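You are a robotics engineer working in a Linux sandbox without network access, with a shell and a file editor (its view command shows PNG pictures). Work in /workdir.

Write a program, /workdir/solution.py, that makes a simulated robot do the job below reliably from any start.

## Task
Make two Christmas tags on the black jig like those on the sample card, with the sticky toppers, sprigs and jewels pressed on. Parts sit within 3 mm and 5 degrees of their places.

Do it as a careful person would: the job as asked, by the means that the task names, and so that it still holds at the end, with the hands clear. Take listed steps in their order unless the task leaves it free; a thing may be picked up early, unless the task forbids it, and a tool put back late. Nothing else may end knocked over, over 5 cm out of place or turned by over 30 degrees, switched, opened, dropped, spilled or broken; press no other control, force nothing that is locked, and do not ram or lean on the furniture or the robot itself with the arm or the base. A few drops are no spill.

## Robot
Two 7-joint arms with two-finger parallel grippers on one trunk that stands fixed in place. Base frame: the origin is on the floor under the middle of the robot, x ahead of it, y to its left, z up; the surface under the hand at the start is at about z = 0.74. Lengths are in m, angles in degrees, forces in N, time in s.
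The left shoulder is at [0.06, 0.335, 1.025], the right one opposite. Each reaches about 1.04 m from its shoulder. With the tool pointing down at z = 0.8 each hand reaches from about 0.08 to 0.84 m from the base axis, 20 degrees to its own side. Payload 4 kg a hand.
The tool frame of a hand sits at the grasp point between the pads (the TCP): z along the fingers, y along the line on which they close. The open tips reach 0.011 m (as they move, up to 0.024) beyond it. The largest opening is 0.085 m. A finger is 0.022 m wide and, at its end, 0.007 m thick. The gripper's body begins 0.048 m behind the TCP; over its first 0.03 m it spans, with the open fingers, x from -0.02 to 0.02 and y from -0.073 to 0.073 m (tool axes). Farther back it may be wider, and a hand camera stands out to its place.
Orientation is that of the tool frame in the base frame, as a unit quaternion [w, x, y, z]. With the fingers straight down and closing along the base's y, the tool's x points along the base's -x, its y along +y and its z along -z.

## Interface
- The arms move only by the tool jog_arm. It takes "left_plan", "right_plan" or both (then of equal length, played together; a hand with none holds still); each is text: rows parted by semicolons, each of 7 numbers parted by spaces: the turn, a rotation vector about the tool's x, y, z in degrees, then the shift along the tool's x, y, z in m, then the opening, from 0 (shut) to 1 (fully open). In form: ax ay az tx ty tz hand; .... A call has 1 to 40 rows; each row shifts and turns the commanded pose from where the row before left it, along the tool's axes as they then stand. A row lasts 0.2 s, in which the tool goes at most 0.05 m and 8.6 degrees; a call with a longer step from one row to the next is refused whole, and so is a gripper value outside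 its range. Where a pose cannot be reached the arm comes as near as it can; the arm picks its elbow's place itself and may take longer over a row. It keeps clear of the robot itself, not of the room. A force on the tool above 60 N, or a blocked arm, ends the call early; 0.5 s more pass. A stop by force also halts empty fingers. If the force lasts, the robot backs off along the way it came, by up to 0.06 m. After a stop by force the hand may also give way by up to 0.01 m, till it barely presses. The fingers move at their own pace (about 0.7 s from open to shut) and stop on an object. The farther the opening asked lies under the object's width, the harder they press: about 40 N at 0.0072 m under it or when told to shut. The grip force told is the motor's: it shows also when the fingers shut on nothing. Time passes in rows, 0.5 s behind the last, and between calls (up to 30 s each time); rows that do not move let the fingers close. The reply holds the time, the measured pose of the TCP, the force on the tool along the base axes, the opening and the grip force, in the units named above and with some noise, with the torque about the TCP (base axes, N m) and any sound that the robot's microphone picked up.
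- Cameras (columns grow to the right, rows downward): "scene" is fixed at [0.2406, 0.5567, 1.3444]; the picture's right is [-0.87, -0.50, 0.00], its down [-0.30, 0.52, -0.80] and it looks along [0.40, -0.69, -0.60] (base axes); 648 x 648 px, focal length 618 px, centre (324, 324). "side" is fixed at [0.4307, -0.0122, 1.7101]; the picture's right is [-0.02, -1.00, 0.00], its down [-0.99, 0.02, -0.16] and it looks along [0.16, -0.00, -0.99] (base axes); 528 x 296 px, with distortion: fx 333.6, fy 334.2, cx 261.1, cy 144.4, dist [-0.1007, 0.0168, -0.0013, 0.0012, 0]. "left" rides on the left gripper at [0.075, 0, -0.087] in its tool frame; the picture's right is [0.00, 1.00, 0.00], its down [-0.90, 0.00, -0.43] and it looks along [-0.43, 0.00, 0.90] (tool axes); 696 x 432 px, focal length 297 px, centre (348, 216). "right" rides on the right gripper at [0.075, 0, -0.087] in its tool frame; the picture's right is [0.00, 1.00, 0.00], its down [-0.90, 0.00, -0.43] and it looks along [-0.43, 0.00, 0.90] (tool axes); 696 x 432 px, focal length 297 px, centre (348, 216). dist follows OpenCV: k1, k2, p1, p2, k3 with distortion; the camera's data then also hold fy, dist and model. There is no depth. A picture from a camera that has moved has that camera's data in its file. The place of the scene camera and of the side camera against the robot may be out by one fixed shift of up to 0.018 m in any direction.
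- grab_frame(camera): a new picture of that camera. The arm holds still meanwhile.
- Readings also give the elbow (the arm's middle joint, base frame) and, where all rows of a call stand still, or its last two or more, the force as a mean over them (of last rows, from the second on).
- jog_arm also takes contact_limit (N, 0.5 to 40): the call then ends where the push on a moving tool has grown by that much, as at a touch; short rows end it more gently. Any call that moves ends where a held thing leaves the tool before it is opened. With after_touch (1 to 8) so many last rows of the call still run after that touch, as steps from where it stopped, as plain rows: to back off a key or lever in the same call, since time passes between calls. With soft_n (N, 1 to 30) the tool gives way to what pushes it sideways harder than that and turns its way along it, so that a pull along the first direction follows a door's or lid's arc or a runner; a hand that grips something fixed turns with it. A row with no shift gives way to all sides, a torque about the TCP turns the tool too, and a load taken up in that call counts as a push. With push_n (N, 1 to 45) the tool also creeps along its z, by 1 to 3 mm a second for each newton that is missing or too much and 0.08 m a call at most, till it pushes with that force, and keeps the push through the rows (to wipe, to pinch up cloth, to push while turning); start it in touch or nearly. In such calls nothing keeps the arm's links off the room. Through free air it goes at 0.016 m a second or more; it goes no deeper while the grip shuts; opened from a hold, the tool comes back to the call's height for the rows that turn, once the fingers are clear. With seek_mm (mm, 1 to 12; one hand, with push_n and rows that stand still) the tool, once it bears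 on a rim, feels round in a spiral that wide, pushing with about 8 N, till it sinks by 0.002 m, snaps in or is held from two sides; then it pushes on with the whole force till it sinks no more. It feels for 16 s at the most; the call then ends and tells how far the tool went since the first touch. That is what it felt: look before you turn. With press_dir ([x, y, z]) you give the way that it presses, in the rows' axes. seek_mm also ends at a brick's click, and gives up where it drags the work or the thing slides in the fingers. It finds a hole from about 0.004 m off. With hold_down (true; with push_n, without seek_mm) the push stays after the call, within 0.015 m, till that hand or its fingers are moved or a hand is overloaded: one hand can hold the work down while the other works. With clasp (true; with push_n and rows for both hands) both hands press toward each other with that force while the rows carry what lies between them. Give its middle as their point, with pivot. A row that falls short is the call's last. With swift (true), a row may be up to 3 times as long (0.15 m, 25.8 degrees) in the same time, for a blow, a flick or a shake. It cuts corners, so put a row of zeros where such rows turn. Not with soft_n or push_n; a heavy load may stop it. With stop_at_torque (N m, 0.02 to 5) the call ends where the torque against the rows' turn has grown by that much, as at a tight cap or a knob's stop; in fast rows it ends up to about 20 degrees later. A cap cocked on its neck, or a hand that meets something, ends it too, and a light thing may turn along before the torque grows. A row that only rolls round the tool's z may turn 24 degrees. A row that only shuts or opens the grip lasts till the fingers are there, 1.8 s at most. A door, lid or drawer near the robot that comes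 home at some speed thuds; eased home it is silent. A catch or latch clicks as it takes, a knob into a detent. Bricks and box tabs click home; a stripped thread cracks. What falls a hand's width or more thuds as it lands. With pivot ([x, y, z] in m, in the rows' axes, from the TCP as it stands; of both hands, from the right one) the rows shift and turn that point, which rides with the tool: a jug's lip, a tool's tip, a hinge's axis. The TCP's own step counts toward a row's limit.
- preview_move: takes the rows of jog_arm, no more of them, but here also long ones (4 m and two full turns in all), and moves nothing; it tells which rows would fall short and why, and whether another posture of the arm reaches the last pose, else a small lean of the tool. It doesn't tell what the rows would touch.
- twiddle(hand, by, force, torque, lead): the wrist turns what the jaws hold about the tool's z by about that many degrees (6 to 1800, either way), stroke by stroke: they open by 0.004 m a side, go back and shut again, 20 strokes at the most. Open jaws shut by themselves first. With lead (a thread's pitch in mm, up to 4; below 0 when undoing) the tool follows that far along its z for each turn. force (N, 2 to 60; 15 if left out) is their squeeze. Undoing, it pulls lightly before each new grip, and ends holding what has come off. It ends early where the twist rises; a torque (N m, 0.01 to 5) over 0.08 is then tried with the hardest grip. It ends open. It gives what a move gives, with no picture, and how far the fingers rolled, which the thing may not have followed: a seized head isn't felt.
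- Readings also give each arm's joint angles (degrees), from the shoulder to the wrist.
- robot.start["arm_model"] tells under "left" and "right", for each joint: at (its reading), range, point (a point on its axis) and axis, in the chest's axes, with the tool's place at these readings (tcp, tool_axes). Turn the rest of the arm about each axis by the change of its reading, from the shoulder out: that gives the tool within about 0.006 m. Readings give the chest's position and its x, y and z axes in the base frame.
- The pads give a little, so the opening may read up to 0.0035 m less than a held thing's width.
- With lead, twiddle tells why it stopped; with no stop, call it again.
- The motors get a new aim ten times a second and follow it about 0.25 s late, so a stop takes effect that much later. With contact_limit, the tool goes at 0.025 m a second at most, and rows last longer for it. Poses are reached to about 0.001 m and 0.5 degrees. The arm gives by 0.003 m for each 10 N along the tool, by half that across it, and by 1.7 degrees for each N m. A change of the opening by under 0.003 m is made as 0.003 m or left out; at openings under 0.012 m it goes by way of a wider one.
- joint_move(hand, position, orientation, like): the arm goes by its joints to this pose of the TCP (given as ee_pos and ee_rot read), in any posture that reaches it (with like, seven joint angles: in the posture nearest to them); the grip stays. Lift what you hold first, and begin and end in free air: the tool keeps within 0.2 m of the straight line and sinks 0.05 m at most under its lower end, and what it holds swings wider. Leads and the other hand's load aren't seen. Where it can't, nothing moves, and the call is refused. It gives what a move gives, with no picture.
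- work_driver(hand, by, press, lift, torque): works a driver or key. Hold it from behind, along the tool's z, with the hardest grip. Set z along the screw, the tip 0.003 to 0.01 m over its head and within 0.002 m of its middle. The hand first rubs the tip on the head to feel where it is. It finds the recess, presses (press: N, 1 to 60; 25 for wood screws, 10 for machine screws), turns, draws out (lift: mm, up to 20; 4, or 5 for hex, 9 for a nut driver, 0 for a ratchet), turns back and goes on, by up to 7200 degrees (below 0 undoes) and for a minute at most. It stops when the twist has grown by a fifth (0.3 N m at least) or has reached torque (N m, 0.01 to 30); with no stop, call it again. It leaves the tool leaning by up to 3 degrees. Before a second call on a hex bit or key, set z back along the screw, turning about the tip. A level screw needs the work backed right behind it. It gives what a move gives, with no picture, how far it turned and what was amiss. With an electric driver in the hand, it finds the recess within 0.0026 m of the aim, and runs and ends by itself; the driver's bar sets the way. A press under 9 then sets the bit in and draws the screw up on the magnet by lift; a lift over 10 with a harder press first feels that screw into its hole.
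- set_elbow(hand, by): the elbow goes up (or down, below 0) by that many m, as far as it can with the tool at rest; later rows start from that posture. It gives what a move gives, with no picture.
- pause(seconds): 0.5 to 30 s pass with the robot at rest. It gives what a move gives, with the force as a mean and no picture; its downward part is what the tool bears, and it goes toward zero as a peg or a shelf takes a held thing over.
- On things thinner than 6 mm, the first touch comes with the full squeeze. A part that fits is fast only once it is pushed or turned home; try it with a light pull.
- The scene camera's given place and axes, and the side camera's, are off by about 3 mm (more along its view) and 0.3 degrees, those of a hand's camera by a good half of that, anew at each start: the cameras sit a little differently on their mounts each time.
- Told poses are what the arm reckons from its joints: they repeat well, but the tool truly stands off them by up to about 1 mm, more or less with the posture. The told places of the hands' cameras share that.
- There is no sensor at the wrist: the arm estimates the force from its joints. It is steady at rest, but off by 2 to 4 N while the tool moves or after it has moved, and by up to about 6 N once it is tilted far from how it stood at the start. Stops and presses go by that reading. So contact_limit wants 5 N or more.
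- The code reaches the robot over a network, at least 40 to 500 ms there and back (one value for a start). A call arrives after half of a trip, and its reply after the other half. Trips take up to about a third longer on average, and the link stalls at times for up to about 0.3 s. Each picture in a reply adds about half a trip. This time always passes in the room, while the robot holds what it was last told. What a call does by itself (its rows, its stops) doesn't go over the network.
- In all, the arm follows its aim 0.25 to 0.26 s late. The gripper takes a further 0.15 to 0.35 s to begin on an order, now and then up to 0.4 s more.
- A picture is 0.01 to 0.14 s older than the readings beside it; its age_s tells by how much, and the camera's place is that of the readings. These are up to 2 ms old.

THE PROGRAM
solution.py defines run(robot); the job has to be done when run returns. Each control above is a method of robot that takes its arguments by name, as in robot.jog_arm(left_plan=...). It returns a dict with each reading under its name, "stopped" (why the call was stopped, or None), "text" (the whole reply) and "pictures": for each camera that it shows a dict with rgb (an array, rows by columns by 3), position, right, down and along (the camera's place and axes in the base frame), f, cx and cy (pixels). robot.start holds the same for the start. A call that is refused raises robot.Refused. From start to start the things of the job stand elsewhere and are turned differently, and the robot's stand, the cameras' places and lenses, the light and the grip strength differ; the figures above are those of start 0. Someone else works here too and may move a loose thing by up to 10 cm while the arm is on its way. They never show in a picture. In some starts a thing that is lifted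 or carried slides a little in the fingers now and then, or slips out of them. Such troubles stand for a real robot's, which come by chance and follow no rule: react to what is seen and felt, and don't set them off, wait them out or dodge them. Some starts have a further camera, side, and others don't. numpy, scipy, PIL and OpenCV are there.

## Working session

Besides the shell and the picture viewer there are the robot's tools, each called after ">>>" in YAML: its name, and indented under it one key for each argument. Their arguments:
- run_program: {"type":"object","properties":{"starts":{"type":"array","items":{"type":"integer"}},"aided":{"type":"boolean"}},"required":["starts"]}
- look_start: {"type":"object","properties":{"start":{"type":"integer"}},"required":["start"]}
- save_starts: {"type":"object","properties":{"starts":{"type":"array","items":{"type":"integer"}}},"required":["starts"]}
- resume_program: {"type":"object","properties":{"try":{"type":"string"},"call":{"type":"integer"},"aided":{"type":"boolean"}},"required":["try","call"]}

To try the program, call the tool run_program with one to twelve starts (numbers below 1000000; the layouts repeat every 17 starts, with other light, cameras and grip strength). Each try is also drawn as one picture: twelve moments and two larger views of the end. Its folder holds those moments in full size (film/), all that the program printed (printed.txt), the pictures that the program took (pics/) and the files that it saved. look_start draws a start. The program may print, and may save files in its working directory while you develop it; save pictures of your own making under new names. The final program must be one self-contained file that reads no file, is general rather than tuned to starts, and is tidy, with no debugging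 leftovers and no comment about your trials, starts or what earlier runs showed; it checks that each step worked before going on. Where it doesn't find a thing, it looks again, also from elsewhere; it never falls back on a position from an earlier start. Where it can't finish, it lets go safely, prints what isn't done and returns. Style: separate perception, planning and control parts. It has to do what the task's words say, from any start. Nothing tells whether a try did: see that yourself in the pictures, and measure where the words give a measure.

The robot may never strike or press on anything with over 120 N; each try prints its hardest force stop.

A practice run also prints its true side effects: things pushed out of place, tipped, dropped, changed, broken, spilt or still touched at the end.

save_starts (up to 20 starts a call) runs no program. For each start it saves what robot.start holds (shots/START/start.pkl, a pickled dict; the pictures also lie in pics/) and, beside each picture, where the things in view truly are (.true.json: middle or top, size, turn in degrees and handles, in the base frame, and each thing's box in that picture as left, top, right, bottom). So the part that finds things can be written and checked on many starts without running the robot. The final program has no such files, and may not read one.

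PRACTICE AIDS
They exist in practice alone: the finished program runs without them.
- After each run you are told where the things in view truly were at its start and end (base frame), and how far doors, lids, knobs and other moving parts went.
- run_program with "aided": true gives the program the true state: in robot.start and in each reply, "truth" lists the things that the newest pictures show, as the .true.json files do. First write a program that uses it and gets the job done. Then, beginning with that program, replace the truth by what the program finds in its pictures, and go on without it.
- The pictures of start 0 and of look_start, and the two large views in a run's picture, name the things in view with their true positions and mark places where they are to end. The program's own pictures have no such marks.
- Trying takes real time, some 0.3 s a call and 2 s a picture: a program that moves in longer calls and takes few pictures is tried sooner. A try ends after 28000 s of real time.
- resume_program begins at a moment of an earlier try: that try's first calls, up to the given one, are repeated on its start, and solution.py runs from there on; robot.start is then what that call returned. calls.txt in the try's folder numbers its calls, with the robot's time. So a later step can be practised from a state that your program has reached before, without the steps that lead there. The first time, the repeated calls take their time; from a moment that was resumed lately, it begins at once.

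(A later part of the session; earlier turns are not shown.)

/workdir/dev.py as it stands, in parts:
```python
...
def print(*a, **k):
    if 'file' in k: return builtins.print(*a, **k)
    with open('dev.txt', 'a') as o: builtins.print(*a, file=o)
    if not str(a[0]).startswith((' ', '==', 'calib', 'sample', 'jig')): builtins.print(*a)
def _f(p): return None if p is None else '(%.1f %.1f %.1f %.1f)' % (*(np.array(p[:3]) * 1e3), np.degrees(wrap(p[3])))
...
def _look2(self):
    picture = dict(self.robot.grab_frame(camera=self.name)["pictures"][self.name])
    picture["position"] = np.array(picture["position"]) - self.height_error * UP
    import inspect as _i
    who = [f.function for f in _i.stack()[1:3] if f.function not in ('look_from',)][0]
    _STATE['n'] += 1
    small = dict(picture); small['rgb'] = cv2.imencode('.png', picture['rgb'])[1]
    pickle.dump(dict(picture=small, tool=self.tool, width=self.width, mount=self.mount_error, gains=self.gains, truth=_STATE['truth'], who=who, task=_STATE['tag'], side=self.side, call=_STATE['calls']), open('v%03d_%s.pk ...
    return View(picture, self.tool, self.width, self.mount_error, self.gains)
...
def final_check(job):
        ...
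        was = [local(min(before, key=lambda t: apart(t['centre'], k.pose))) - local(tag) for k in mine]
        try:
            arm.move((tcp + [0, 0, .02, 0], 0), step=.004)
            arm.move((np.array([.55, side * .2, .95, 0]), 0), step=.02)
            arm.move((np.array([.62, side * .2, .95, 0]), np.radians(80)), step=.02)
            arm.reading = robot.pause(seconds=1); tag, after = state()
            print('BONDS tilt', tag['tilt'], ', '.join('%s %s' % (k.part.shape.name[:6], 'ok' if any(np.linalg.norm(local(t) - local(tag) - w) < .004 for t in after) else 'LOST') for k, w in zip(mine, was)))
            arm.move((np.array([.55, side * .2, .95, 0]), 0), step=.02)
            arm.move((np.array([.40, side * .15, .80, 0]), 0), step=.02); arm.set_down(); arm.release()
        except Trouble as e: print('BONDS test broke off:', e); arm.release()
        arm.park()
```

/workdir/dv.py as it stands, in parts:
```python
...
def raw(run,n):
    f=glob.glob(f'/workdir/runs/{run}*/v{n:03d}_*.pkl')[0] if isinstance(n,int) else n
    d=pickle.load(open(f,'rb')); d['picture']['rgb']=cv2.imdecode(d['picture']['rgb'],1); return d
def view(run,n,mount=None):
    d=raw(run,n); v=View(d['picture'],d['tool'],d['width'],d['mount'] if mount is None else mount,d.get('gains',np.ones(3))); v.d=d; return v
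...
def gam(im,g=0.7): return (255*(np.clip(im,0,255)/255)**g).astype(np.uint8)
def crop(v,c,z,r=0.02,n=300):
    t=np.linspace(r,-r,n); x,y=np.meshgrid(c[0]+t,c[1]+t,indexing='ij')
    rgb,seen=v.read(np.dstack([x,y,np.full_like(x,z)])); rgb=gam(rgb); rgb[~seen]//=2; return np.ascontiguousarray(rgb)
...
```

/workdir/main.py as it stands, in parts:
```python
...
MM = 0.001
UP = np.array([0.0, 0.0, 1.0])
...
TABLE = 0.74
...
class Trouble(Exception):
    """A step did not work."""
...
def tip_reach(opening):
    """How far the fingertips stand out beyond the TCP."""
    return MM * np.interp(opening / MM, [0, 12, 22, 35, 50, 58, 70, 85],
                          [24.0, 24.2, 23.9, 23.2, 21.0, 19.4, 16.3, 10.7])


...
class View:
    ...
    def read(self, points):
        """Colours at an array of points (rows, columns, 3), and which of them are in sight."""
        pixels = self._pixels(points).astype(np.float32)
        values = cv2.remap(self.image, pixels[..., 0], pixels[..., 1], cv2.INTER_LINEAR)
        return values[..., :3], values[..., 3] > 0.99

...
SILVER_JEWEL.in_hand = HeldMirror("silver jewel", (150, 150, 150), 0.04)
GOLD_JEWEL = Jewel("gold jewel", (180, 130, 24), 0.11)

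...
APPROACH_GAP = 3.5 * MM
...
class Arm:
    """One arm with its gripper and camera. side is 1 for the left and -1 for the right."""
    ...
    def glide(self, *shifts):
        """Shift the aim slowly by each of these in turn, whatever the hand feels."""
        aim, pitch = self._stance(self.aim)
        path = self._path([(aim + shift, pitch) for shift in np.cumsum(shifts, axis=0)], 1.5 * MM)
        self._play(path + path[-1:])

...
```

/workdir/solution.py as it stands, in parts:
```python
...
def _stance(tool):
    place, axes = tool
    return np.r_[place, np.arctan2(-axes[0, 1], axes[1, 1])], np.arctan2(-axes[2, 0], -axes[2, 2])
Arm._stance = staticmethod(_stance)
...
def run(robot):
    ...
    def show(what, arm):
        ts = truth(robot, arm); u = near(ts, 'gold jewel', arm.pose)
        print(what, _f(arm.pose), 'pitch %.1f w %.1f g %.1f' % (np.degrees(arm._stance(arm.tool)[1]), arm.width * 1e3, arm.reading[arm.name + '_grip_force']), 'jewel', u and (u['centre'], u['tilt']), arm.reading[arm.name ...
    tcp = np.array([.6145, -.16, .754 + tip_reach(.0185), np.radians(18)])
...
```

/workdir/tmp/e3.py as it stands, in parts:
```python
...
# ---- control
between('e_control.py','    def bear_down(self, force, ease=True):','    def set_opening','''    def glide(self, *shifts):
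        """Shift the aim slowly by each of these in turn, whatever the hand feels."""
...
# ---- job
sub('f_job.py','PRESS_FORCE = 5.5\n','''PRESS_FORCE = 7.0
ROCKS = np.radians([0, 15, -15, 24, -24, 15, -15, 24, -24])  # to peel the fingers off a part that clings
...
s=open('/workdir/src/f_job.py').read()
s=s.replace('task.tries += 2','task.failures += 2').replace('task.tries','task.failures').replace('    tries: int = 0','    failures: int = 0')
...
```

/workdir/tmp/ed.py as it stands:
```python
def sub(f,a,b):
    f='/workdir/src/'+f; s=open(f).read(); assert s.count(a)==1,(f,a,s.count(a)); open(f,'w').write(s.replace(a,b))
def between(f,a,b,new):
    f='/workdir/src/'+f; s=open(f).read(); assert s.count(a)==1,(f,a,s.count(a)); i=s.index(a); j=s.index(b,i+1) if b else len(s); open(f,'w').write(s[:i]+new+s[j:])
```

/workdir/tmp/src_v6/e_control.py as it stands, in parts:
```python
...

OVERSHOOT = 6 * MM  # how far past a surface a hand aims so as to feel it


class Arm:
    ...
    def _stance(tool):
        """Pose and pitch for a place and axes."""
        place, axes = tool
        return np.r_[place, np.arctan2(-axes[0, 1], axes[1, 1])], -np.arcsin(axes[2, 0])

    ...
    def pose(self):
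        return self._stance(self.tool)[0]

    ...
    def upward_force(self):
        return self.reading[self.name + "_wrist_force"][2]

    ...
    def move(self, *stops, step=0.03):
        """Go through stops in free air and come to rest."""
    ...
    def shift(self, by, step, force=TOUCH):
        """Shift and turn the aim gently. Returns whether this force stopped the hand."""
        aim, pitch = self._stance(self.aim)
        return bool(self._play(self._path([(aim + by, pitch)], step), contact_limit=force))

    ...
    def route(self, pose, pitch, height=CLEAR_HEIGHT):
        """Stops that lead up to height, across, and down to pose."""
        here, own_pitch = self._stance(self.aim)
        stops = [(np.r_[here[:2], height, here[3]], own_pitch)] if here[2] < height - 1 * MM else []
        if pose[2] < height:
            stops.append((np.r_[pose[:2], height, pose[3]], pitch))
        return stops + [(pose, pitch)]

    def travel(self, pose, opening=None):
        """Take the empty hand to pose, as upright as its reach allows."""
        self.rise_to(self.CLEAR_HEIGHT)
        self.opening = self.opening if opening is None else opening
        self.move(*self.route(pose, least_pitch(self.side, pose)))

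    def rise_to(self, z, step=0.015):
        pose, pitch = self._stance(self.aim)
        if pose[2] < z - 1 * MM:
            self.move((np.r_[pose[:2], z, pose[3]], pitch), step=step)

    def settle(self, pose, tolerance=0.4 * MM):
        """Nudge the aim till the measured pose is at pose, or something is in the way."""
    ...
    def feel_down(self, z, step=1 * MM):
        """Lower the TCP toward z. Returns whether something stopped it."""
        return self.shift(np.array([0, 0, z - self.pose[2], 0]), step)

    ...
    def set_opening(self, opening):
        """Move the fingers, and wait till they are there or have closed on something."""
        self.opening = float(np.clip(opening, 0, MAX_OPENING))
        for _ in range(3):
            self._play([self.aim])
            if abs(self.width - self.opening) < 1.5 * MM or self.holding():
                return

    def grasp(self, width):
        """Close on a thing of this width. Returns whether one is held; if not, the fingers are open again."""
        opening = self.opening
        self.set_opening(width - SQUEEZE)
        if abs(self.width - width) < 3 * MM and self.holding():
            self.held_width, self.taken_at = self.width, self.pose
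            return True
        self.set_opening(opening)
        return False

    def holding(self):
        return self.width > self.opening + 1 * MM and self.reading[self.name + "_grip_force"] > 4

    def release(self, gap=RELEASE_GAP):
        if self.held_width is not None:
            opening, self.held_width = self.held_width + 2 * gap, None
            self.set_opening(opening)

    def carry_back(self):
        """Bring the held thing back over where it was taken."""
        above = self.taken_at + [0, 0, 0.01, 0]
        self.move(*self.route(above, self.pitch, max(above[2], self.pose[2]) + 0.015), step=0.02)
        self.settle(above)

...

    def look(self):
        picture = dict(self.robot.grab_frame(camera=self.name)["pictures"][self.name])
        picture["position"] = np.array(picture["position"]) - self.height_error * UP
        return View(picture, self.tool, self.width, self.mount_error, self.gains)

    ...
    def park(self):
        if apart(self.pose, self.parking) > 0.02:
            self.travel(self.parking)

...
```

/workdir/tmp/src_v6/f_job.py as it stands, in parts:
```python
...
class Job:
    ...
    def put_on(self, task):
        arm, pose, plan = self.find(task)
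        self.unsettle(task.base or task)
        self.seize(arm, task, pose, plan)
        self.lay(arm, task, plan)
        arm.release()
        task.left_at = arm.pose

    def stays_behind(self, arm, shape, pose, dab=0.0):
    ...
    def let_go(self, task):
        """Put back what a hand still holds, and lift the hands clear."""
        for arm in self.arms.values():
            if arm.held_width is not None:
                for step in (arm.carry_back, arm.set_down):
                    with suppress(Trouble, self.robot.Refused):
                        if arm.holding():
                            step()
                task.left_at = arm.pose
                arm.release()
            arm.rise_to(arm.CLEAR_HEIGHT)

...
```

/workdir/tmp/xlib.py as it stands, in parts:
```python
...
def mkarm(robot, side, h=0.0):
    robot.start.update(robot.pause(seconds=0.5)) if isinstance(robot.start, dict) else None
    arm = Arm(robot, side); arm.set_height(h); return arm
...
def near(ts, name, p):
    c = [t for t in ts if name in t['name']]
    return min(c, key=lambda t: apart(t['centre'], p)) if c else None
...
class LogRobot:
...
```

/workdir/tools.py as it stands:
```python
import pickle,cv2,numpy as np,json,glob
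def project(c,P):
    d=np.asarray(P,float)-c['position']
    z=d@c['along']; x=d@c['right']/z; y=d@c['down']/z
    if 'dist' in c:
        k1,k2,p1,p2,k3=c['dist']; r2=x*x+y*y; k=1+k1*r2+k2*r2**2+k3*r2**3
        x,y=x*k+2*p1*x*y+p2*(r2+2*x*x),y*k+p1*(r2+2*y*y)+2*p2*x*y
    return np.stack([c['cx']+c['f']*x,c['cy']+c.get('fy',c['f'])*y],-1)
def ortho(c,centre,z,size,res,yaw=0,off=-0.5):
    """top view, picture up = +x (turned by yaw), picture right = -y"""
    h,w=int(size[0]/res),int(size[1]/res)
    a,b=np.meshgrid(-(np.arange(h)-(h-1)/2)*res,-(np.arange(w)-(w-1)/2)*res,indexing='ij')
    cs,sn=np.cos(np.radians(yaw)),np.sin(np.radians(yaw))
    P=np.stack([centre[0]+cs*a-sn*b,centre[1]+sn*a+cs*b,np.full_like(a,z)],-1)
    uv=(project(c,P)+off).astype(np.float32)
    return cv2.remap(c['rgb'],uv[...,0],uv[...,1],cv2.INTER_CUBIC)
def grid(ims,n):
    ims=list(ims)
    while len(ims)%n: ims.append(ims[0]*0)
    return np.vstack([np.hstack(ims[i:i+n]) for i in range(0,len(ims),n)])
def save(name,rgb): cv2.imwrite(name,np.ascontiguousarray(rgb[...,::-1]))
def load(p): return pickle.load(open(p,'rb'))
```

```bash
cd /workdir; cat runs/055_start17/log.txt | cut -c1-200 | head -32; ls runs/055_start17/pics
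```

```text
3 470.6 right 27 [] [-51.0, 43.7, 16.7] [0.6145, -0.1601, 0.8079] F [-0.4, -0.6, 0.4] w 0.0192 0.1  []
4 473.0 right 9 ['contact_limit'] [-0.0, 0.1, 17.8] [0.6146, -0.1606, 0.7901] F [-1.2, -0.5, 0.3] w 0.0192 0.1  []
5 473.8 right 1 ['contact_limit'] [-0.1, 0.4, -0.0] [0.6145, -0.1594, 0.7904] F [-1.4, 0.4, 1.0] w 0.0192 0.1  []
6 474.6 right 1 ['contact_limit'] [0.1, -0.4, 0.2] [0.6146, -0.1596, 0.7904] F [-0.1, -0.4, -1.1] w 0.0192 0.3  []
7 475.3 right 1 ['contact_limit'] [0.2, -0.2, 0.2] [0.6145, -0.1606, 0.7901] F [0.1, 0.1, 0.2] w 0.0192 0.1  []
8 479.2 right 18 ['contact_limit'] [0.0, 0.0, 18.0] [0.6144, -0.1604, 0.7781] F [0.0, -0.6, 0.8] w 0.0192 0.1 stopped in row 16 (right hand): the force on the tool changed by as much as was asked; the
10 480.5 right 3 ['contact_limit'] [0.0, -0.0, -5.0] [0.6144, -0.1603, 0.7832] F [-1.3, -0.6, -1.1] w 0.0192 0.1  []
11 482.4 right 1 [] [0.0, 0.0, 0.0] [0.6145, -0.1598, 0.7844] F [-0.4, -0.5, 1.7] w 0.0081 0.0  []
12 483.6 right 1 [] [0.0, 0.0, 0.0] [0.6146, -0.1597, 0.7843] F [-0.5, 0.2, 1.5] w 0.0189 0.0  []
14 485.6 right 6 [] [0.2, 0.0, -67.0] [0.6141, -0.1602, 0.8502] F [-0.7, 0.4, -1.1] w 0.0189 0.0  []
16 490.9 right 23 [] [186.5, -21.8, 65.1] [0.4498, -0.0231, 0.9797] F [0.0, 3.8, 7.7] w 0.0189 0.1  []
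17 491.7 right 1 ['contact_limit'] [0.4, 0.2, -0.9] [0.4495, -0.0245, 0.9807] F [-0.9, 4.6, 6.7] w 0.0189 0.0  []
18 492.5 right 1 ['contact_limit'] [-0.4, 0.4, 0.4] [0.4504, -0.0232, 0.9805] F [0.4, 3.2, 5.2] w 0.0189 0.0  []
19 493.3 right 1 ['contact_limit'] [-0.3, -0.3, -0.6] [0.4498, -0.0247, 0.9805] F [-1.3, 3.9, 5.3] w 0.0189 0.0  []
20 494.1 right 1 ['contact_limit'] [-0.3, 0.1, 0.5] [0.45, -0.0243, 0.9793] F [-1.1, 4.0, 7.2] w 0.0189 0.0  []
24 498.2 left 16 [] [141.3, -157.3, 216.2] [0.4501, 0.0388, 0.981] F [-6.1, -1.8, -0.9] w 0.0255 0.1  []
25 499.6 left 4 ['contact_limit'] [-0.2, 0.1, 6.8] [0.45, 0.0334, 0.9804] F [-6.5, -0.3, -1.6] w 0.0259 0.2  []
26 500.4 left 1 ['contact_limit'] [0.3, 0.0, 1.0] [0.4497, 0.0324, 0.9807] F [-6.4, 1.1, -2.0] w 0.0259 0.8  []
27 501.3 left 1 ['contact_limit'] [0.1, -0.2, 0.3] [0.4496, 0.0324, 0.9808] F [-6.4, 0.5, -2.0] w 0.0259 0.8  []
28 502.1 left 1 ['contact_limit'] [0.0, -0.3, 0.3] [0.4506, 0.0321, 0.9805] F [-6.9, 2.1, -1.6] w 0.0259 0.3  []
31 505.9 left 15 ['contact_limit'] [0.0, -0.1, 14.0] [0.4507, 0.02, 0.9815] F [-9.0, 4.4, -0.8] w 0.0259 0.6  []
34 507.4 left 1 [] [0.0, 0.0, 0.0] [0.4518, 0.0202, 0.9812] F [-7.2, 3.7, 0.2] w 0.0144 1.2  ['thud']
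35 508.6 left 1 [] [0.0, 0.0, 0.0] [0.4518, 0.02, 0.9809] F [-6.9, 3.4, -0.2] w 0.0255 0.1  []
39 511.0 right 7 [] [0.6, -0.5, -59.4] [0.4491, -0.0834, 0.9802] F [1.5, 4.4, 5.4] w 0.0189 0.0  []
41 514.5 right 14 [] [-126.5, -139.1, -192.6] [0.4188, -0.3795, 1.0001] F [0.1, 2.4, 1.0] w 0.0189 0.0  []
42 517.7 left 13 [] [-52.8, 0.3, 96.2] [0.4507, -0.0246, 0.8668] F [-2.3, -0.1, -0.1] w 0.0255 0.1  []
43 519.5 left 6 [] [0.0, 0.0, 90.0] [0.4498, -0.0248, 0.7767] F [-1.8, 0.6, 0.3] w 0.0255 0.1  []
45 522.3 left 10 ['contact_limit'] [0.0, 0.0, 18.2] [0.4504, -0.0244, 0.7645] F [-2.0, 0.6, -0.6] w 0.0255 0.1 stopped in row 10 (left hand): the force on the tool changed by as much as was asked; the
47 524.0 left 5 [] [-0.2, 0.0, -56.3] [0.4501, -0.0245, 0.821] F [-1.8, 0.1, 0.3] w 0.0255 0.1  []
319_right.json
319_right.png
329_right.json
329_right.png
333_right.json
333_right.png
342_right.json
342_right.png
350_left.json
350_left.png
351_scene.json
351_scene.png
353_left.json
353_left.png
354_right.json
354_right.png
357_left.json
357_left.png
358_right.json
358_right.png
359_right.json
359_right.png
361_left.json
361_left.png
365_left.json
365_left.png
367_left.json
367_left.png
369_left.json
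369_left.png
```

```bash
cd /workdir; cat > tmp/u3.py <<'E'
import glob,re,numpy as np,collections
rows=collections.defaultdict(list)
for f in glob.glob('runs/054_*/log.txt')+glob.glob('runs/041_*/log.txt')+glob.glob('runs/039_*/log.txt'):
    L=[]
    for l in open(f):
        m=re.match(r'(\d+) (\S+) (\w+) (\d+) (\S) (\[.*?\]) (\[.*?\]) F (\[.*?\]) w (\S+) (\S+) ?(.*)',l)
        if m: L.append(dict(n=int(m[1]),h=m[3],rows=int(m[4]),g=m[5],tot=np.array(eval(m[6])),p=np.array(eval(m[7]))*1e3,w=float(m[9]),gf=float(m[10]),stop=m[11],l=l.strip()))
    for i in range(2,len(L)):
        a,b,c=L[i-2:i+1]
        if c['rows']==1 and not c['tot'].any() and a['h']==b['h']==c['h'] and c['gf']>8 and b['gf']<3:
            key=('after stop' if b['stop'] else 'stop,move' if a['stop'] else 'up' if b['tot'][2]<-.05 else 'down')
            rows[key].append(c['p'][2]-b['p'][2])
            if key=='stop,move': print(a['l'][:110],b['l'][:110],c['l'][:110],sep='\n')
for k,v in rows.items(): print(k,len(v),np.percentile(v,[0,5,25,50,75,95,100]).round(2))
E
./py tmp/u3.py
```

```text
310 498.0 left 16 G [0.0, 0.0, 15.0] [0.5956, -0.0529, 0.7821] F [1.8, 2.0, 2.0] w 0.016 0.1 stopped in row 16
311 498.8 left 1 G [-0.0, -0.2, -1.2] [0.5956, -0.0528, 0.783] F [2.5, 1.9, 0.5] w 0.016 0.0
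312 499.8 left 1 - [0.0, 0.0, 0.0] [0.5956, -0.0529, 0.7833] F [1.6, 0.9, 1.8] w 0.0116 15.1
253 426.4 right 17 G [0.0, 0.0, 16.1] [0.5329, -0.061, 0.7822] F [0.7, 0.7, 1.2] w 0.0187 0.1 stopped in row 1
254 427.2 right 1 G [-0.0, -0.4, -1.2] [0.5334, -0.0618, 0.783] F [0.6, 0.9, -0.6] w 0.0187 0.0
255 428.3 right 1 - [0.0, 0.0, 0.0] [0.5334, -0.0617, 0.7832] F [0.6, 1.0, -0.6] w 0.0117 19.5
225 370.7 right 17 G [0.0, 0.0, 16.3] [0.5839, -0.1123, 0.7819] F [1.4, 0.3, 1.5] w 0.0188 0.0 stopped in row 
226 371.5 right 1 G [-0.0, 0.4, -1.3] [0.5838, -0.1122, 0.783] F [0.0, 0.4, 0.9] w 0.0188 0.0
227 372.7 right 1 - [0.0, 0.0, 0.0] [0.5839, -0.1122, 0.7832] F [0.2, 0.4, 0.9] w 0.0116 15.7
238 435.1 right 17 G [0.0, 0.0, 16.1] [0.5342, 0.0374, 0.7821] F [0.1, -0.6, 1.1] w 0.0179 0.1 stopped in row 
239 436.0 right 1 G [-0.3, -0.1, -1.3] [0.5344, 0.0375, 0.7831] F [1.3, -0.9, 0.2] w 0.0179 0.0
240 437.6 right 1 - [0.0, 0.0, 0.0] [0.5356, 0.0362, 0.7833] F [0.8, 1.1, 0.7] w 0.0121 17.3
down 234 [-0.5 -0.2  0.   0.2  0.3  0.5  1.4]
up 44 [-0.7  -0.1   0.    0.1   0.3   0.69  0.9 ]
stop,move 4 [0.2  0.2  0.2  0.2  0.23 0.28 0.3 ]
```

View /workdir/runs/055_start17/pics/351_scene.png

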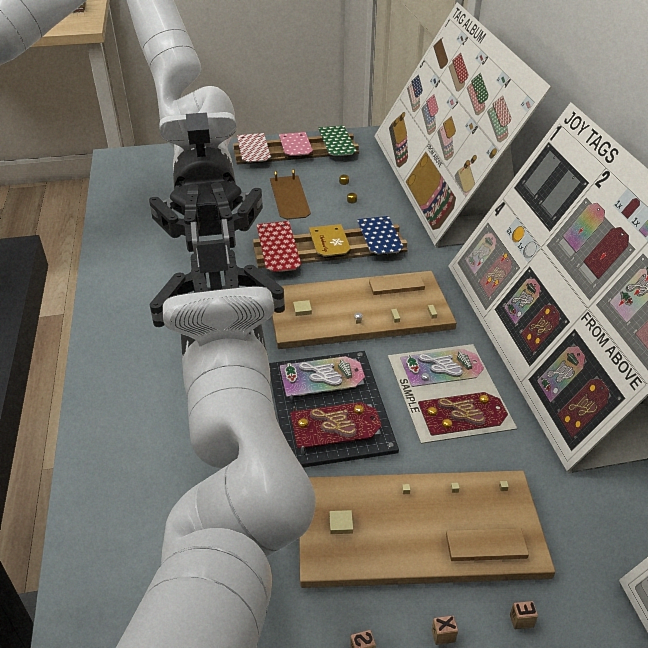

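```bash
cd /workdir; cat > tmp/e1.py <<'E'
exec(open('/workdir/tmp/ed.py').read())
sub('e_control.py','''np.arctan2(-axes[0, 1], axes[1, 1])], -np.arcsin(axes[2, 0])''','''np.arctan2(-axes[0, 1], axes[1, 1])], np.arctan2(-axes[2, 0], -axes[2, 2])''')
sub('e_control.py','''OVERSHOOT = 6 * MM  # how far past a surface a hand aims so as to feel it
''','''OVERSHOOT = 6 * MM  # how far past a surface a hand aims so as to feel it
MEETING = np.array([0.45, 0.0, 0.98])  # where a part goes from hand to hand
''')
sub('e_control.py','''self.held_width, self.taken_at = self.width, self.pose
''','''self.held_width, self.taken_at = self.width, (self.pose, self.pitch)
''')
between('e_control.py','''    def carry_back(self):''','''    def look(self):''','''    def put_down(self, pose, pitch):
        """Carry the held thing over to pose and lower it till it touches."""
        above = pose + [0, 0, 0.01, 0]
        self.move(*self.route(above, pitch, max(above[2], self.pose[2]) + 0.015), step=0.02)
        self.settle(above)
        self.feel_down(TABLE + tip_reach(self.width) - OVERSHOOT, step=2 * MM)

    def facing(self, gap):
        """The stop with the fingers level, pointing at the other hand, and gap short of the meeting place."""
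        place = MEETING + [0, self.side * (tip_reach(self.width) + gap), 0]
        return np.r_[place, self.side * np.pi / 2], -np.pi / 2

    def take_over(self, giver):
        """Take a thing that stands out of the other hand's fingertips, which turns it over."""
        self.set_opening(giver.held_width + 2 * APPROACH_GAP)
        try:
            for arm, gap in ((giver, 0), (self, 8 * MM)):
                arm.rise_to(MEETING[2])
                arm.move(arm.facing(0.06), arm.facing(gap), step=0.02)
                arm.settle(arm.facing(gap)[0], 0.7 * MM)
            if not self.shift(np.array([0, -self.side * 0.025, 0, 0]), 1.5 * MM) or not self.grasp(giver.held_width):
                raise Trouble("the other hand could not take it")
            self.taken_at = giver.taken_at[0] * [1, 1, 1, -1], 0.0
            giver.release()
        finally:
            for arm in (giver, self):
                arm.move(arm.facing(0.06), step=0.01)
                if arm.held_width is None:
                    arm.park()

''')
between('f_job.py','''                for step in (arm.carry_back, arm.set_down):''','''                task.left_at = arm.pose
                arm.release()''','''                with suppress(Trouble, self.robot.Refused):
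                    if arm.holding():
                        arm.put_down(*arm.taken_at)
''')
E
./py tmp/e1.py; sed -i 's/arm.set_down(); arm.release()/arm.feel_down(.75, step=.002); arm.release()/' dev.py; ./build.sh
cat > tmp/x37.py <<'E'
import pickle
def save(robot, arm, name):
    r = robot.grab_frame(camera=arm.name); picture = dict(r['pictures'][arm.name]); picture['position'] = np.array(picture['position']) - arm.height_error * UP
    picture['rgb'] = cv2.imencode('.png', picture['rgb'])[1]; save.n += 1
    pickle.dump(dict(picture=picture, tool=arm.tool, width=arm.width, mount=arm.mount_error, gains=arm.gains, truth=r['truth'], who=name, task=name, side=arm.side), open('v%03d_%s.pkl' % (save.n, name), 'wb'))
    return r['truth']
save.n = 0
def run(robot):
    robot = LogRobot(robot)
    A = mkarm(robot, -1, .0001); B = mkarm(robot, 1, .0008)
    A.mount_error, B.mount_error = np.array([2.9, -2.3, -2.4]) * MM, np.array([.5, -1, .7]) * MM
    A.opening = A.width; B.opening = B.width
    name, H, wall, width = 'gold jewel', .0065, .0033, .0119
    def show(what, arm, look=False):
        u = near(save(robot, arm, what), name, arm.pose) if look else None
        print(what, arm.name, _f(arm.pose), 'w %.1f g %.1f' % (arm.width * 1e3, arm.reading[arm.name + '_grip_force']), u and (u['centre'], u['tilt']), arm.reading[arm.name + '_wrist_force'], (arm.reading['stopped'] or '')[:30])
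        return u
    tcp = np.array([.6145, -.16, .754 + tip_reach(.0185), np.radians(18)])
    A.travel(tcp + [0, 0, .03, 0], .0185); A.settle(tcp + [0, 0, .012, 0]); A.feel_down(tcp[2] - OVERSHOOT); A.shift(np.array([0, 0, .001, 0]), .002); A.grasp(width)
    spot = np.array([.45, -.025, .74 + tip_reach(width), 0])
    A.put_down(spot, 0); down = True
    for k in range(8):
        w = A.held_width
        A.release(.001); here = A.pose
        A.feel_down(A.pose[2] - 2 * OVERSHOOT); z = A.pose[2]
        want = np.r_[here[:2], z + (H - wall / 2 if down else wall / 2), here[3]]
        A.settle(want, .0004); e0 = A.pose - want
        ok = A.grasp(w); print('grasp', ok, 'ground %.1f' % ((z - tip_reach(w)) * 1e3), 'err', _f(e0), _f(A.pose - want), 'w %.1f' % (A.width * 1e3))
        if not ok: show('failed', A, True); return
        B.take_over(A); show('taken', B, True)
        B.put_down(spot, 0); down = not down
        u = show('down', B, True)
        A, B = B, A
    A.release(); A.rise_to(.85)
E
cat main.py tmp/xlib.py tmp/x37.py > solution.py
```

```text
(no output)
```

>>> resume_program:
  try: "054_start17"
  call: 280
  aided: true

```text
start 17: the program ran to its end; ended at 497 s after 22 calls; force stops 0; side effects: none; picture: runs/056_start17/film.png
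truly, at the start (base frame, m): thick rainbow tag middle [0.722, 0.191, 0.763], turned -91.0 degrees; white joy topper middle [0.571, 0.161, 0.765], turned -91.0 degrees; fir sprig middle [0.755, 0.119, 0.765], turned -91.0 degrees; berry sprig middle [0.7, 0.119, 0.765], turned -91.0 degrees; silver jewel middle [0.645, 0.12, 0.765], turned -91.0 degrees; thick burgundy tag middle [0.695, -0.261, 0.763], turned -98.0 degrees; gold joy topper middle [0.552, -0.208, 0.765], turned -98.0 degrees; gold jewel middle [0.74, -0.194, 0.765], turned -98.0 degrees; gold jewel middle [0.686, -0.186, 0.765], turned -98.0 degrees; gold jewel middle [0.631, -0.179, 0.765], turned -98.0 degrees; red album page middle [0.559, 0.33, 0.757], turned -90.0 degrees; letter s block middle [0.545, -0.34, 0.752], turned -85.0 degrees; gold album cover middle [0.645, 0.33, 0.757], turned -90.0 degrees; page rest middle [0.645, 0.33, 0.748], turned -90.0 degrees; rainbow trimmings board middle [0.656, 0.16, 0.751], turned -91.0 degrees; letter r block middle [0.545, -0.405, 0.752], turned -88.0 degrees
truly, at the end (base frame, m): thick rainbow tag middle [0.574, 0.018, 0.757], turned -89.0 degrees; white joy topper middle [0.571, 0.018, 0.761], turned -90.0 degrees; fir sprig middle [0.605, 0.021, 0.76], turned -82.0 degrees; berry sprig middle [0.533, 0.026, 0.76], turned -90.0 degrees; silver jewel middle [0.645, 0.119, 0.765], turned -91.0 degrees; thick burgundy tag middle [0.575, -0.069, 0.757], turned -90.0 degrees; gold joy topper middle [0.571, -0.068, 0.761], turned -90.0 degrees; gold jewel middle [0.535, -0.063, 0.761], turned -90.0 degrees; gold jewel middle [0.45, -0.025, 0.743], turned 106.0 degrees; gold jewel middle [0.606, -0.054, 0.761], turned -89.0 degrees; burgundy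 trimmings board middle [0.636, -0.221, 0.751], turned -99.0 degrees; rainbow trimmings board middle [0.656, 0.159, 0.751], turned -91.0 degrees; red album page middle [0.559, 0.33, 0.757], turned -90.0 degrees; sample card middle [0.735, -0.025, 0.745], turned -90.0 degrees; letter s block middle [0.545, -0.34, 0.752], turned -85.0 degrees; gold album cover middle [0.645, 0.33, 0.757], turned -90.0 degrees
grasp False ground 740.0 err (-0.3 -0.1 0.1 0.1) (-0.2 0.1 -0.3 0.1) w 14.1
failed right (449.8 -24.9 768.7 0.3) w 14.1 g 0.0 ([0.45, -0.025, 0.743], 180) [-0.2, 0.2, -1.2]
```

```bash
cd /workdir; cat runs/056_start17/log.txt | cut -c1-170; cat > tmp/u1.py <<'E'
from dv import *
v=view('056_start17',1); ims=[crop(v,(.45,-.025),.745,0.025,500)]
show(ims,1)
E
./py tmp/u1.py
```

```text
3 470.6 right 27 [] [-51.0, 43.7, 16.6] [0.6146, -0.1601, 0.8077] F [-0.4, -0.6, 0.4] w 0.0192 0.0  []
4 473.0 right 9 ['contact_limit'] [0.1, 0.1, 17.6] [0.6144, -0.1605, 0.7903] F [-1.2, -0.5, 0.3] w 0.0192 0.0  []
5 473.8 right 1 ['contact_limit'] [-0.2, 0.3, 0.1] [0.6145, -0.1593, 0.7904] F [-1.4, 0.4, 1.0] w 0.0192 0.1  []
6 474.6 right 1 ['contact_limit'] [0.2, -0.5, 0.2] [0.6146, -0.1595, 0.7904] F [-0.1, -0.4, -1.1] w 0.0192 0.0  []
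7 475.3 right 1 ['contact_limit'] [0.2, -0.3, 0.2] [0.6144, -0.1604, 0.7898] F [0.0, 0.0, -0.1] w 0.0192 0.1  []
8 479.2 right 18 ['contact_limit'] [0.0, 0.0, 17.7] [0.6146, -0.1605, 0.7781] F [-0.3, -0.4, 3.8] w 0.0192 0.0 stopped in row 16 (right hand): the force on the tool chang
9 480.0 right 1 ['contact_limit'] [0.0, -0.0, -1.0] [0.6145, -0.1604, 0.779] F [-0.8, -1.3, 0.3] w 0.0192 0.1  []
10 481.4 right 1 [] [0.0, 0.0, 0.0] [0.6146, -0.1604, 0.7792] F [-0.7, -1.3, 0.3] w 0.0115 16.6  []
11 484.8 right 14 [] [138.5, 161.0, 5.0] [0.4489, -0.0249, 0.7741] F [-0.1, -1.6, 1.5] w 0.0115 19.4  []
12 485.6 right 1 ['contact_limit'] [-1.1, -0.1, -0.2] [0.4505, -0.0251, 0.7745] F [-1.5, 0.5, -0.6] w 0.0115 19.4  []
13 486.4 right 1 ['contact_limit'] [0.4, 0.1, 0.1] [0.4504, -0.0251, 0.7744] F [-1.4, 0.4, -0.6] w 0.0115 19.2  []
14 487.1 right 1 ['contact_limit'] [0.3, 0.1, 0.1] [0.4505, -0.025, 0.7745] F [-1.5, 0.5, -0.5] w 0.0115 19.9  []
15 487.9 right 1 ['contact_limit'] [0.4, 0.0, 0.1] [0.4498, -0.0249, 0.7744] F [-0.4, -0.6, -0.6] w 0.0115 19.0  []
16 490.1 right 9 ['contact_limit'] [0.0, 0.0, 16.1] [0.45, -0.025, 0.765] F [-0.8, 0.5, 1.6] w 0.0115 19.1 stopped in row 8 (right hand): the force on the tool changed by
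17 491.4 right 1 [] [0.0, 0.0, 0.0] [0.45, -0.025, 0.765] F [-0.7, 0.5, 1.1] w 0.0137 0.1  []
18 493.1 right 13 ['contact_limit'] [0.1, 0.0, 12.0] [0.4502, -0.0243, 0.7643] F [-1.7, -0.9, 0.8] w 0.0137 0.3 stopped in row 6 (right hand): the force on the tool chang
19 494.3 right 3 ['contact_limit'] [0.2, -0.7, -4.9] [0.4497, -0.0251, 0.7693] F [0.1, -0.2, 0.1] w 0.0137 0.1  []
20 495.5 right 1 [] [0.0, 0.0, 0.0] [0.45, -0.0248, 0.77] F [-0.8, 0.0, 0.7] w 0.0081 0.5  []
21 496.7 right 1 [] [0.0, 0.0, 0.0] [0.4498, -0.0249, 0.7688] F [-0.2, 0.2, -1.2] w 0.0141 0.0  []
```

```bash
cd /workdir; cat > tmp/savelib.py <<'E'
import pickle
def save(robot, arm, name):
    r = robot.grab_frame(camera=arm.name); picture = dict(r['pictures'][arm.name]); picture['position'] = np.array(picture['position']) - arm.height_error * UP
    picture['rgb'] = cv2.imencode('.png', picture['rgb'])[1]; save.n += 1
    pickle.dump(dict(picture=picture, tool=arm.tool, width=arm.width, mount=arm.mount_error, gains=arm.gains, truth=r['truth'], who=name, task=name, side=arm.side), open('v%03d_%s.pkl' % (save.n, name), 'wb'))
    return r['truth']
save.n = 0
E
cat > tmp/x38.py <<'E'
def run(robot):
    robot = LogRobot(robot)
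    A = mkarm(robot, -1, .0001); B = mkarm(robot, 1, .0008)
    A.mount_error, B.mount_error = np.array([2.9, -2.3, -2.4]) * MM, np.array([.5, -1, .7]) * MM
    A.opening = A.width; B.opening = B.width
    name, width = 'gold jewel', .0115
    def show(what, arm, look=False):
        u = near(save(robot, arm, what), name, arm.pose) if look else None
        print(what, arm.name, _f(arm.pose), 'w %.1f g %.1f' % (arm.width * 1e3, arm.reading[arm.name + '_grip_force']), u and (u['centre'], u['foot_top_z'], u['tilt']), arm.reading[arm.name + '_wrist_force'], (arm.reading['stopped'] or '')[:30])
        return u
    ground = .7643
    for h in (3.0, 3.3, 3.6, 3.9, 4.2, 4.5, 4.8):
        want = np.array([.45, -.025, ground + h * MM, 0])
        A.settle(want, .0003); e0 = A.pose[2]
        ok = A.grasp(width); print('grasp', ok, 'h %.1f -> %.1f' % ((e0 - ground) * 1e3, (A.pose[2] - ground) * 1e3), 'w %.1f' % (A.width * 1e3), A.reading['right_grip_force'])
        if not ok: show('failed', A, True); return
        A.glide([0, 0, .008, 0]); show('lifted', A, True); A.feel_down(ground - .003); print('down at %.1f' % ((A.pose[2] - ground) * 1e3))
        A.release(.001)
E
cat main.py tmp/xlib.py tmp/savelib.py tmp/x38.py > solution.py; tail -8 runs/056_start17/calls.txt
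```

```text
295 487.9 s jog_arm
296 490.1 s jog_arm
297 491.4 s jog_arm
298 493.1 s jog_arm
299 494.3 s jog_arm
300 495.5 s jog_arm
301 496.7 s jog_arm
302 496.8 s grab_frame
```

>>> resume_program:
  try: "056_start17"
  call: 298
  aided: true

```text
start 17: the program ran to its end; ended at 549 s after 46 calls; force stops 0; side effects: joy stone b is still touched; picture: runs/057_start17/film.png
truly, at the start (base frame, m): thick rainbow tag middle [0.722, 0.191, 0.763], turned -91.0 degrees; white joy topper middle [0.571, 0.161, 0.765], turned -91.0 degrees; fir sprig middle [0.755, 0.119, 0.765], turned -91.0 degrees; berry sprig middle [0.7, 0.119, 0.765], turned -91.0 degrees; silver jewel middle [0.645, 0.12, 0.765], turned -91.0 degrees; thick burgundy tag middle [0.695, -0.261, 0.763], turned -98.0 degrees; gold joy topper middle [0.552, -0.208, 0.765], turned -98.0 degrees; gold jewel middle [0.74, -0.194, 0.765], turned -98.0 degrees; gold jewel middle [0.686, -0.186, 0.765], turned -98.0 degrees; gold jewel middle [0.631, -0.179, 0.765], turned -98.0 degrees; red album page middle [0.559, 0.33, 0.757], turned -90.0 degrees; letter s block middle [0.545, -0.34, 0.752], turned -85.0 degrees; gold album cover middle [0.645, 0.33, 0.757], turned -90.0 degrees; page rest middle [0.645, 0.33, 0.748], turned -90.0 degrees; rainbow trimmings board middle [0.656, 0.16, 0.751], turned -91.0 degrees; letter r block middle [0.545, -0.405, 0.752], turned -88.0 degrees
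truly, at the end (base frame, m): thick rainbow tag middle [0.574, 0.018, 0.757], turned -89.0 degrees; white joy topper middle [0.571, 0.018, 0.761], turned -90.0 degrees; fir sprig middle [0.605, 0.021, 0.76], turned -82.0 degrees; berry sprig middle [0.533, 0.026, 0.76], turned -90.0 degrees; silver jewel middle [0.645, 0.119, 0.765], turned -91.0 degrees; thick burgundy tag middle [0.575, -0.069, 0.757], turned -90.0 degrees; gold joy topper middle [0.571, -0.068, 0.761], turned -90.0 degrees; gold jewel middle [0.535, -0.063, 0.761], turned -90.0 degrees; gold jewel middle [0.452, -0.03, 0.745], turned 91.0 degrees; gold jewel middle [0.606, -0.054, 0.761], turned -89.0 degrees; burgundy trimmings board middle [0.636, -0.221, 0.751], turned -99.0 degrees; rainbow trimmings board middle [0.656, 0.159, 0.751], turned -91.0 degrees; red album page middle [0.559, 0.33, 0.757], turned -90.0 degrees; sample card middle [0.735, -0.025, 0.745], turned -90.0 degrees; letter s block middle [0.545, -0.34, 0.752], turned -85.0 degrees; gold album cover middle [0.645, 0.33, 0.757], turned -90.0 degrees
grasp True h 2.7 -> 3.2 w 11.5 16.5
lifted right (450.1 -24.8 774.9 0.3) w 11.5 g 19.5 ([0.45, -0.025, 0.752], [0.748, 0.755], 180) [-1.2, -0.8, 0.0] 
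down at 2.4
grasp True h 3.4 -> 3.4 w 11.5 16.1
lifted right (450.3 -25.5 775.6 -0.2) w 11.5 g 19.4 ([0.45, -0.025, 0.751], [0.748, 0.754], 180) [-0.8, -0.7, -2.4] 
down at 3.3
grasp True h 3.4 -> 3.4 w 11.5 16.7
lifted right (449.4 -24.5 775.5 0.3) w 11.5 g 19.5 ([0.45, -0.025, 0.751], [0.748, 0.754], 180) [-0.3, 0.9, -0.8] 
down at 3.2
grasp True h 3.6 -> 3.6 w 11.5 17.0
lifted right (449.9 -25.4 775.5 0.3) w 11.5 g 19.6 ([0.45, -0.025, 0.751], [0.748, 0.755], 180) [-0.4, -0.3, -0.8] 
down at 3.3
grasp True h 4.4 -> 3.9 w 11.5 16.2
lifted right (449.9 -24.9 776.1 -0.3) w 11.5 g 19.0 ([0.451, -0.025, 0.752], [0.748, 0.755], 180) [-0.6, -0.2, -1.2] 
down at 3.4
grasp False h 4.4 -> 6.0 w 13.3 0.0
failed right (450.5 -24.9 770.3 0.3) w 13.3 g 0.0 ([0.452, -0.03, 0.745], [0.738, 0.751], 140) [0.2, -2.1, 3.7]
```

```bash
cd /workdir; cat > tmp/x39.py <<'E'
def run(robot):
    robot = LogRobot(robot)
    A = mkarm(robot, -1, .0001); B = mkarm(robot, 1, .0008)
    A.mount_error, B.mount_error = np.array([2.9, -2.3, -2.4]) * MM, np.array([.5, -1, .7]) * MM
    A.opening = A.width; B.opening = B.width
    name, width = 'gold jewel', .0115
    def show(what, arm, look=False):
        u = near(save(robot, arm, what), name, arm.pose) if look else None
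        print(what, arm.name, _f(arm.pose), 'w %.1f g %.1f' % (arm.width * 1e3, arm.reading[arm.name + '_grip_force']), u and (u['centre'], u['foot_top_z'], u['tilt']), arm.reading[arm.name + '_wrist_force'], (arm.reading['stopped'] or '')[:30])
        return u
    ground = .7643; spot = np.array([.45, -.025, .74 + tip_reach(width), 0])
    want = np.array([.45, -.025, ground + 3.5 * MM, 0])
    A.settle(want, .0003); e0 = A.pose[2]
    ok = A.grasp(width); print('grasp', ok, 'h %.1f -> %.1f' % ((e0 - ground) * 1e3, (A.pose[2] - ground) * 1e3), 'w %.1f' % (A.width * 1e3), A.reading['right_grip_force'])
    g = Arm.grasp
    def g2(self, w):
        show('met', self, True); r = g(self, w); show('closed', self, True); return r
    Arm.grasp = g2
    B.take_over(A); show('taken', B, True)
    B.put_down(spot, 0); show('down', B, True); B.release(); B.rise_to(.82); show('left', B, True)
E
cat main.py tmp/xlib.py tmp/savelib.py tmp/x39.py > solution.py
```

```text
(no output)
```

>>> resume_program:
  try: "056_start17"
  call: 298
  aided: true

```text
start 17: the program crashed; ended at 530 s after 22 calls; force stops 0; side effects: joy stone b is still touched; picture: runs/058_start17/film.png
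truly, at the start (base frame, m): thick rainbow tag middle [0.722, 0.191, 0.763], turned -91.0 degrees; white joy topper middle [0.571, 0.161, 0.765], turned -91.0 degrees; fir sprig middle [0.755, 0.119, 0.765], turned -91.0 degrees; berry sprig middle [0.7, 0.119, 0.765], turned -91.0 degrees; silver jewel middle [0.645, 0.12, 0.765], turned -91.0 degrees; thick burgundy tag middle [0.695, -0.261, 0.763], turned -98.0 degrees; gold joy topper middle [0.552, -0.208, 0.765], turned -98.0 degrees; gold jewel middle [0.74, -0.194, 0.765], turned -98.0 degrees; gold jewel middle [0.686, -0.186, 0.765], turned -98.0 degrees; gold jewel middle [0.631, -0.179, 0.765], turned -98.0 degrees; red album page middle [0.559, 0.33, 0.757], turned -90.0 degrees; letter s block middle [0.545, -0.34, 0.752], turned -85.0 degrees; gold album cover middle [0.645, 0.33, 0.757], turned -90.0 degrees; page rest middle [0.645, 0.33, 0.748], turned -90.0 degrees; rainbow trimmings board middle [0.656, 0.16, 0.751], turned -91.0 degrees; letter r block middle [0.545, -0.405, 0.752], turned -88.0 degrees
truly, at the end (base frame, m): thick rainbow tag middle [0.574, 0.018, 0.757], turned -89.0 degrees; white joy topper middle [0.571, 0.018, 0.761], turned -90.0 degrees; fir sprig middle [0.605, 0.021, 0.76], turned -82.0 degrees; berry sprig middle [0.533, 0.026, 0.76], turned -90.0 degrees; silver jewel middle [0.645, 0.119, 0.765], turned -91.0 degrees; thick burgundy tag middle [0.575, -0.069, 0.757], turned -90.0 degrees; gold joy topper middle [0.571, -0.068, 0.761], turned -90.0 degrees; gold jewel middle [0.535, -0.063, 0.761], turned -90.0 degrees; gold jewel middle [0.451, -0.061, 0.982], turned 0.0 degrees; gold jewel middle [0.606, -0.054, 0.761], turned -89.0 degrees; red album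 page middle [0.559, 0.33, 0.757], turned -90.0 degrees; burgundy trimmings board middle [0.636, -0.221, 0.751], turned -99.0 degrees; gold album cover middle [0.645, 0.33, 0.757], turned -90.0 degrees; page rest middle [0.645, 0.33, 0.748], turned -90.0 degrees; album back middle [0.605, 0.51, 0.751], turned -90.0 degrees; letter s block middle [0.545, -0.34, 0.752], turned -85.0 degrees
grasp True h 3.5 -> 3.4 w 11.5 16.5
met left (450.2 22.4 979.8 90.0) w 18.9 g 0.1 ([0.451, -0.001, 0.98], [0.973, 0.987], 90) [-6.3, -2.0, -1.2] stopped in row 9 (left hand): 
closed left (449.7 22.4 980.8 90.1) w 18.9 g 0.0 ([0.451, -0.001, 0.98], [0.973, 0.987], 90) [-6.1, -2.2, 0.0] 
Traceback (most recent call last):
  File "solution.py", line 1774, in run
    B.take_over(A); show('taken', B, True)
    ~~~~~~~~~~~^^^
  File "solution.py", line 1195, in take_over
    raise Trouble("the other hand could not take it")
<run_path>.Trouble: the other hand could not take it
```

```bash
cd /workdir; cat runs/058_start17/log.txt | cut -c1-150; cat > tmp/u1.py <<'E'
from dv import *
ims=[]
for n in (1,2):
    d=raw('058_start17',n); ims.append(cv2.resize(gam(d['picture']['rgb'][190:300,280:416],.55),None,fx=5,fy=5,interpolation=cv2.INTER_CUBIC))
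show(ims,2)
E
./py tmp/u1.py
```

```text
3 496.2 right 2 ['contact_limit'] [0.4, -0.4, -3.6] [0.4495, -0.0249, 0.768] F [-1.1, -0.8, -2.2] w 0.0137 0.1  []
4 497.0 right 1 ['contact_limit'] [-0.4, -0.1, 0.1] [0.4497, -0.0249, 0.7679] F [-1.2, -1.0, -2.2] w 0.0137 0.1  []
5 497.8 right 1 ['contact_limit'] [-0.2, -0.1, 0.0] [0.4497, -0.0249, 0.7679] F [0.3, -0.9, -1.8] w 0.0137 0.1  []
6 498.6 right 1 ['contact_limit'] [-0.2, -0.1, 0.0] [0.4505, -0.0254, 0.7679] F [-0.6, 0.1, -2.1] w 0.0137 0.0  []
7 499.8 right 1 [] [0.0, 0.0, 0.0] [0.4504, -0.0254, 0.7678] F [-0.6, 0.0, -1.9] w 0.0115 16.5  []
8 501.4 left 1 [] [0.0, 0.0, 0.0] [0.4183, 0.3808, 1.0004] F [-2.8, 0.1, -1.0] w 0.0189 0.0  []
9 505.2 right 16 [] [-1.3, 0.0, -212.3] [0.4512, -0.025, 0.981] F [-0.4, -1.5, -0.9] w 0.0115 19.2  []
10 510.0 right 21 [] [-18.3, -39.8, 32.7] [0.4507, -0.0241, 0.9811] F [0.2, 2.9, 5.5] w 0.0115 19.2  []
11 510.8 right 1 ['contact_limit'] [-1.0, -0.7, -0.1] [0.4507, -0.0243, 0.98] F [-0.3, 3.3, 5.3] w 0.0115 19.0  []
12 515.2 left 19 [] [140.3, -156.2, 224.7] [0.4499, 0.0316, 0.9811] F [-6.5, -3.2, -1.4] w 0.0189 0.0  []
13 517.7 left 17 ['contact_limit'] [0.0, 0.0, 25.0] [0.4502, 0.0224, 0.9806] F [-6.3, -2.0, -1.2] w 0.0189 0.1 stopped in row 9 (left hand): the force
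15 519.4 left 1 [] [0.0, 0.0, 0.0] [0.4509, 0.0241, 0.9807] F [-6.3, -0.7, -0.1] w 0.0033 2.1  []
16 520.2 left 1 [] [0.0, 0.0, 0.0] [0.4509, 0.0241, 0.9807] F [-6.3, -0.8, -0.1] w 0.0033 1.9  []
17 521.0 left 1 [] [0.0, 0.0, 0.0] [0.4509, 0.0241, 0.9807] F [-6.3, -0.8, -0.1] w 0.0033 2.6  []
18 522.4 left 1 [] [0.0, 0.0, 0.0] [0.4497, 0.0224, 0.9816] F [-6.1, -2.2, 0.0] w 0.0189 0.0  []
20 524.6 right 7 [] [1.0, 0.7, -59.9] [0.4508, -0.0856, 0.9811] F [-0.4, 4.5, 5.6] w 0.0115 19.3  []
21 526.8 left 8 [] [0.2, 0.2, -61.6] [0.4501, 0.0842, 0.9806] F [-6.3, -3.3, -0.8] w 0.0189 0.1  []
22 530.2 left 14 [] [-126.5, 139.1, -192.6] [0.42, 0.3801, 1.0012] F [-2.0, -0.1, -0.8] w 0.0189 0.1  []
```

View /workdir/tmp/m.png

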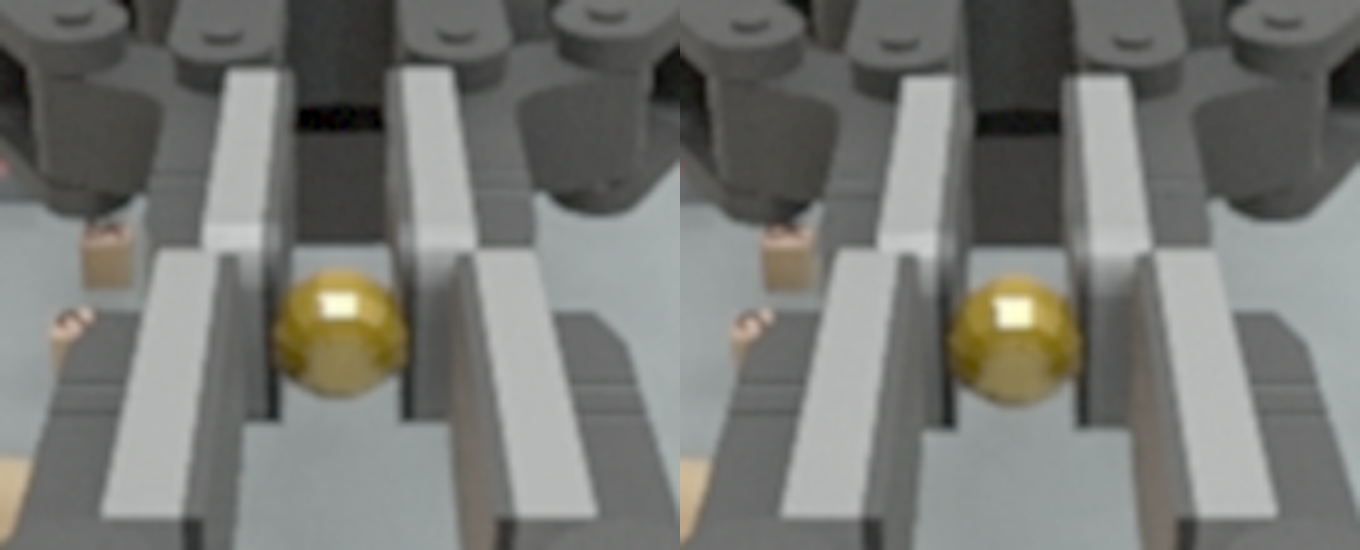

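```bash
cd /workdir; cat > tmp/x40.py <<'E'
def run(robot):
    robot = LogRobot(robot)
    A = mkarm(robot, -1, .0001); B = mkarm(robot, 1, .0008)
    A.mount_error, B.mount_error = np.array([2.9, -2.3, -2.4]) * MM, np.array([.5, -1, .7]) * MM
    A.opening = A.width; B.opening = B.width
    name, width = 'gold jewel', .0115
    def show(what, arm, look=False):
        u = near(save(robot, arm, what), name, arm.pose) if look else None
        print(what, arm.name, _f(arm.pose), 'w %.1f g %.1f' % (arm.width * 1e3, arm.reading[arm.name + '_grip_force']), u and (u['centre'], u['foot_top_z'], u['tilt']), arm.reading[arm.name + '_wrist_force'], (arm.reading['stopped'] or '')[:30])
        return u
    ground = .7643
    A.glide([0, 0, .001, 0])
    for h in (4.0, 4.3, 4.6, 4.6, 4.9, 4.9, 5.2):
        A.grasp(width); p0 = A.pose
        A.release(.0003); w0 = A.width
        A.glide([0, 0, ground + h * MM - A.pose[2], 0]); e0 = A.pose
        ok = A.grasp(width); print('grasp', ok, 'free %.1f' % (w0 * 1e3), 'h %.1f -> %.1f' % ((e0[2] - ground) * 1e3, (A.pose[2] - ground) * 1e3), 'dy %.1f' % ((e0 - p0)[1] * 1e3), 'w %.1f' % (A.width * 1e3), A.reading['right_grip_force'])
        show('   then', A, True)
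        if not ok: return
        A.release(.001); A.glide([0, 0, ground + 1 * MM - A.pose[2], 0])
E
cat main.py tmp/xlib.py tmp/savelib.py tmp/x40.py > solution.py
```

```text
(no output)
```

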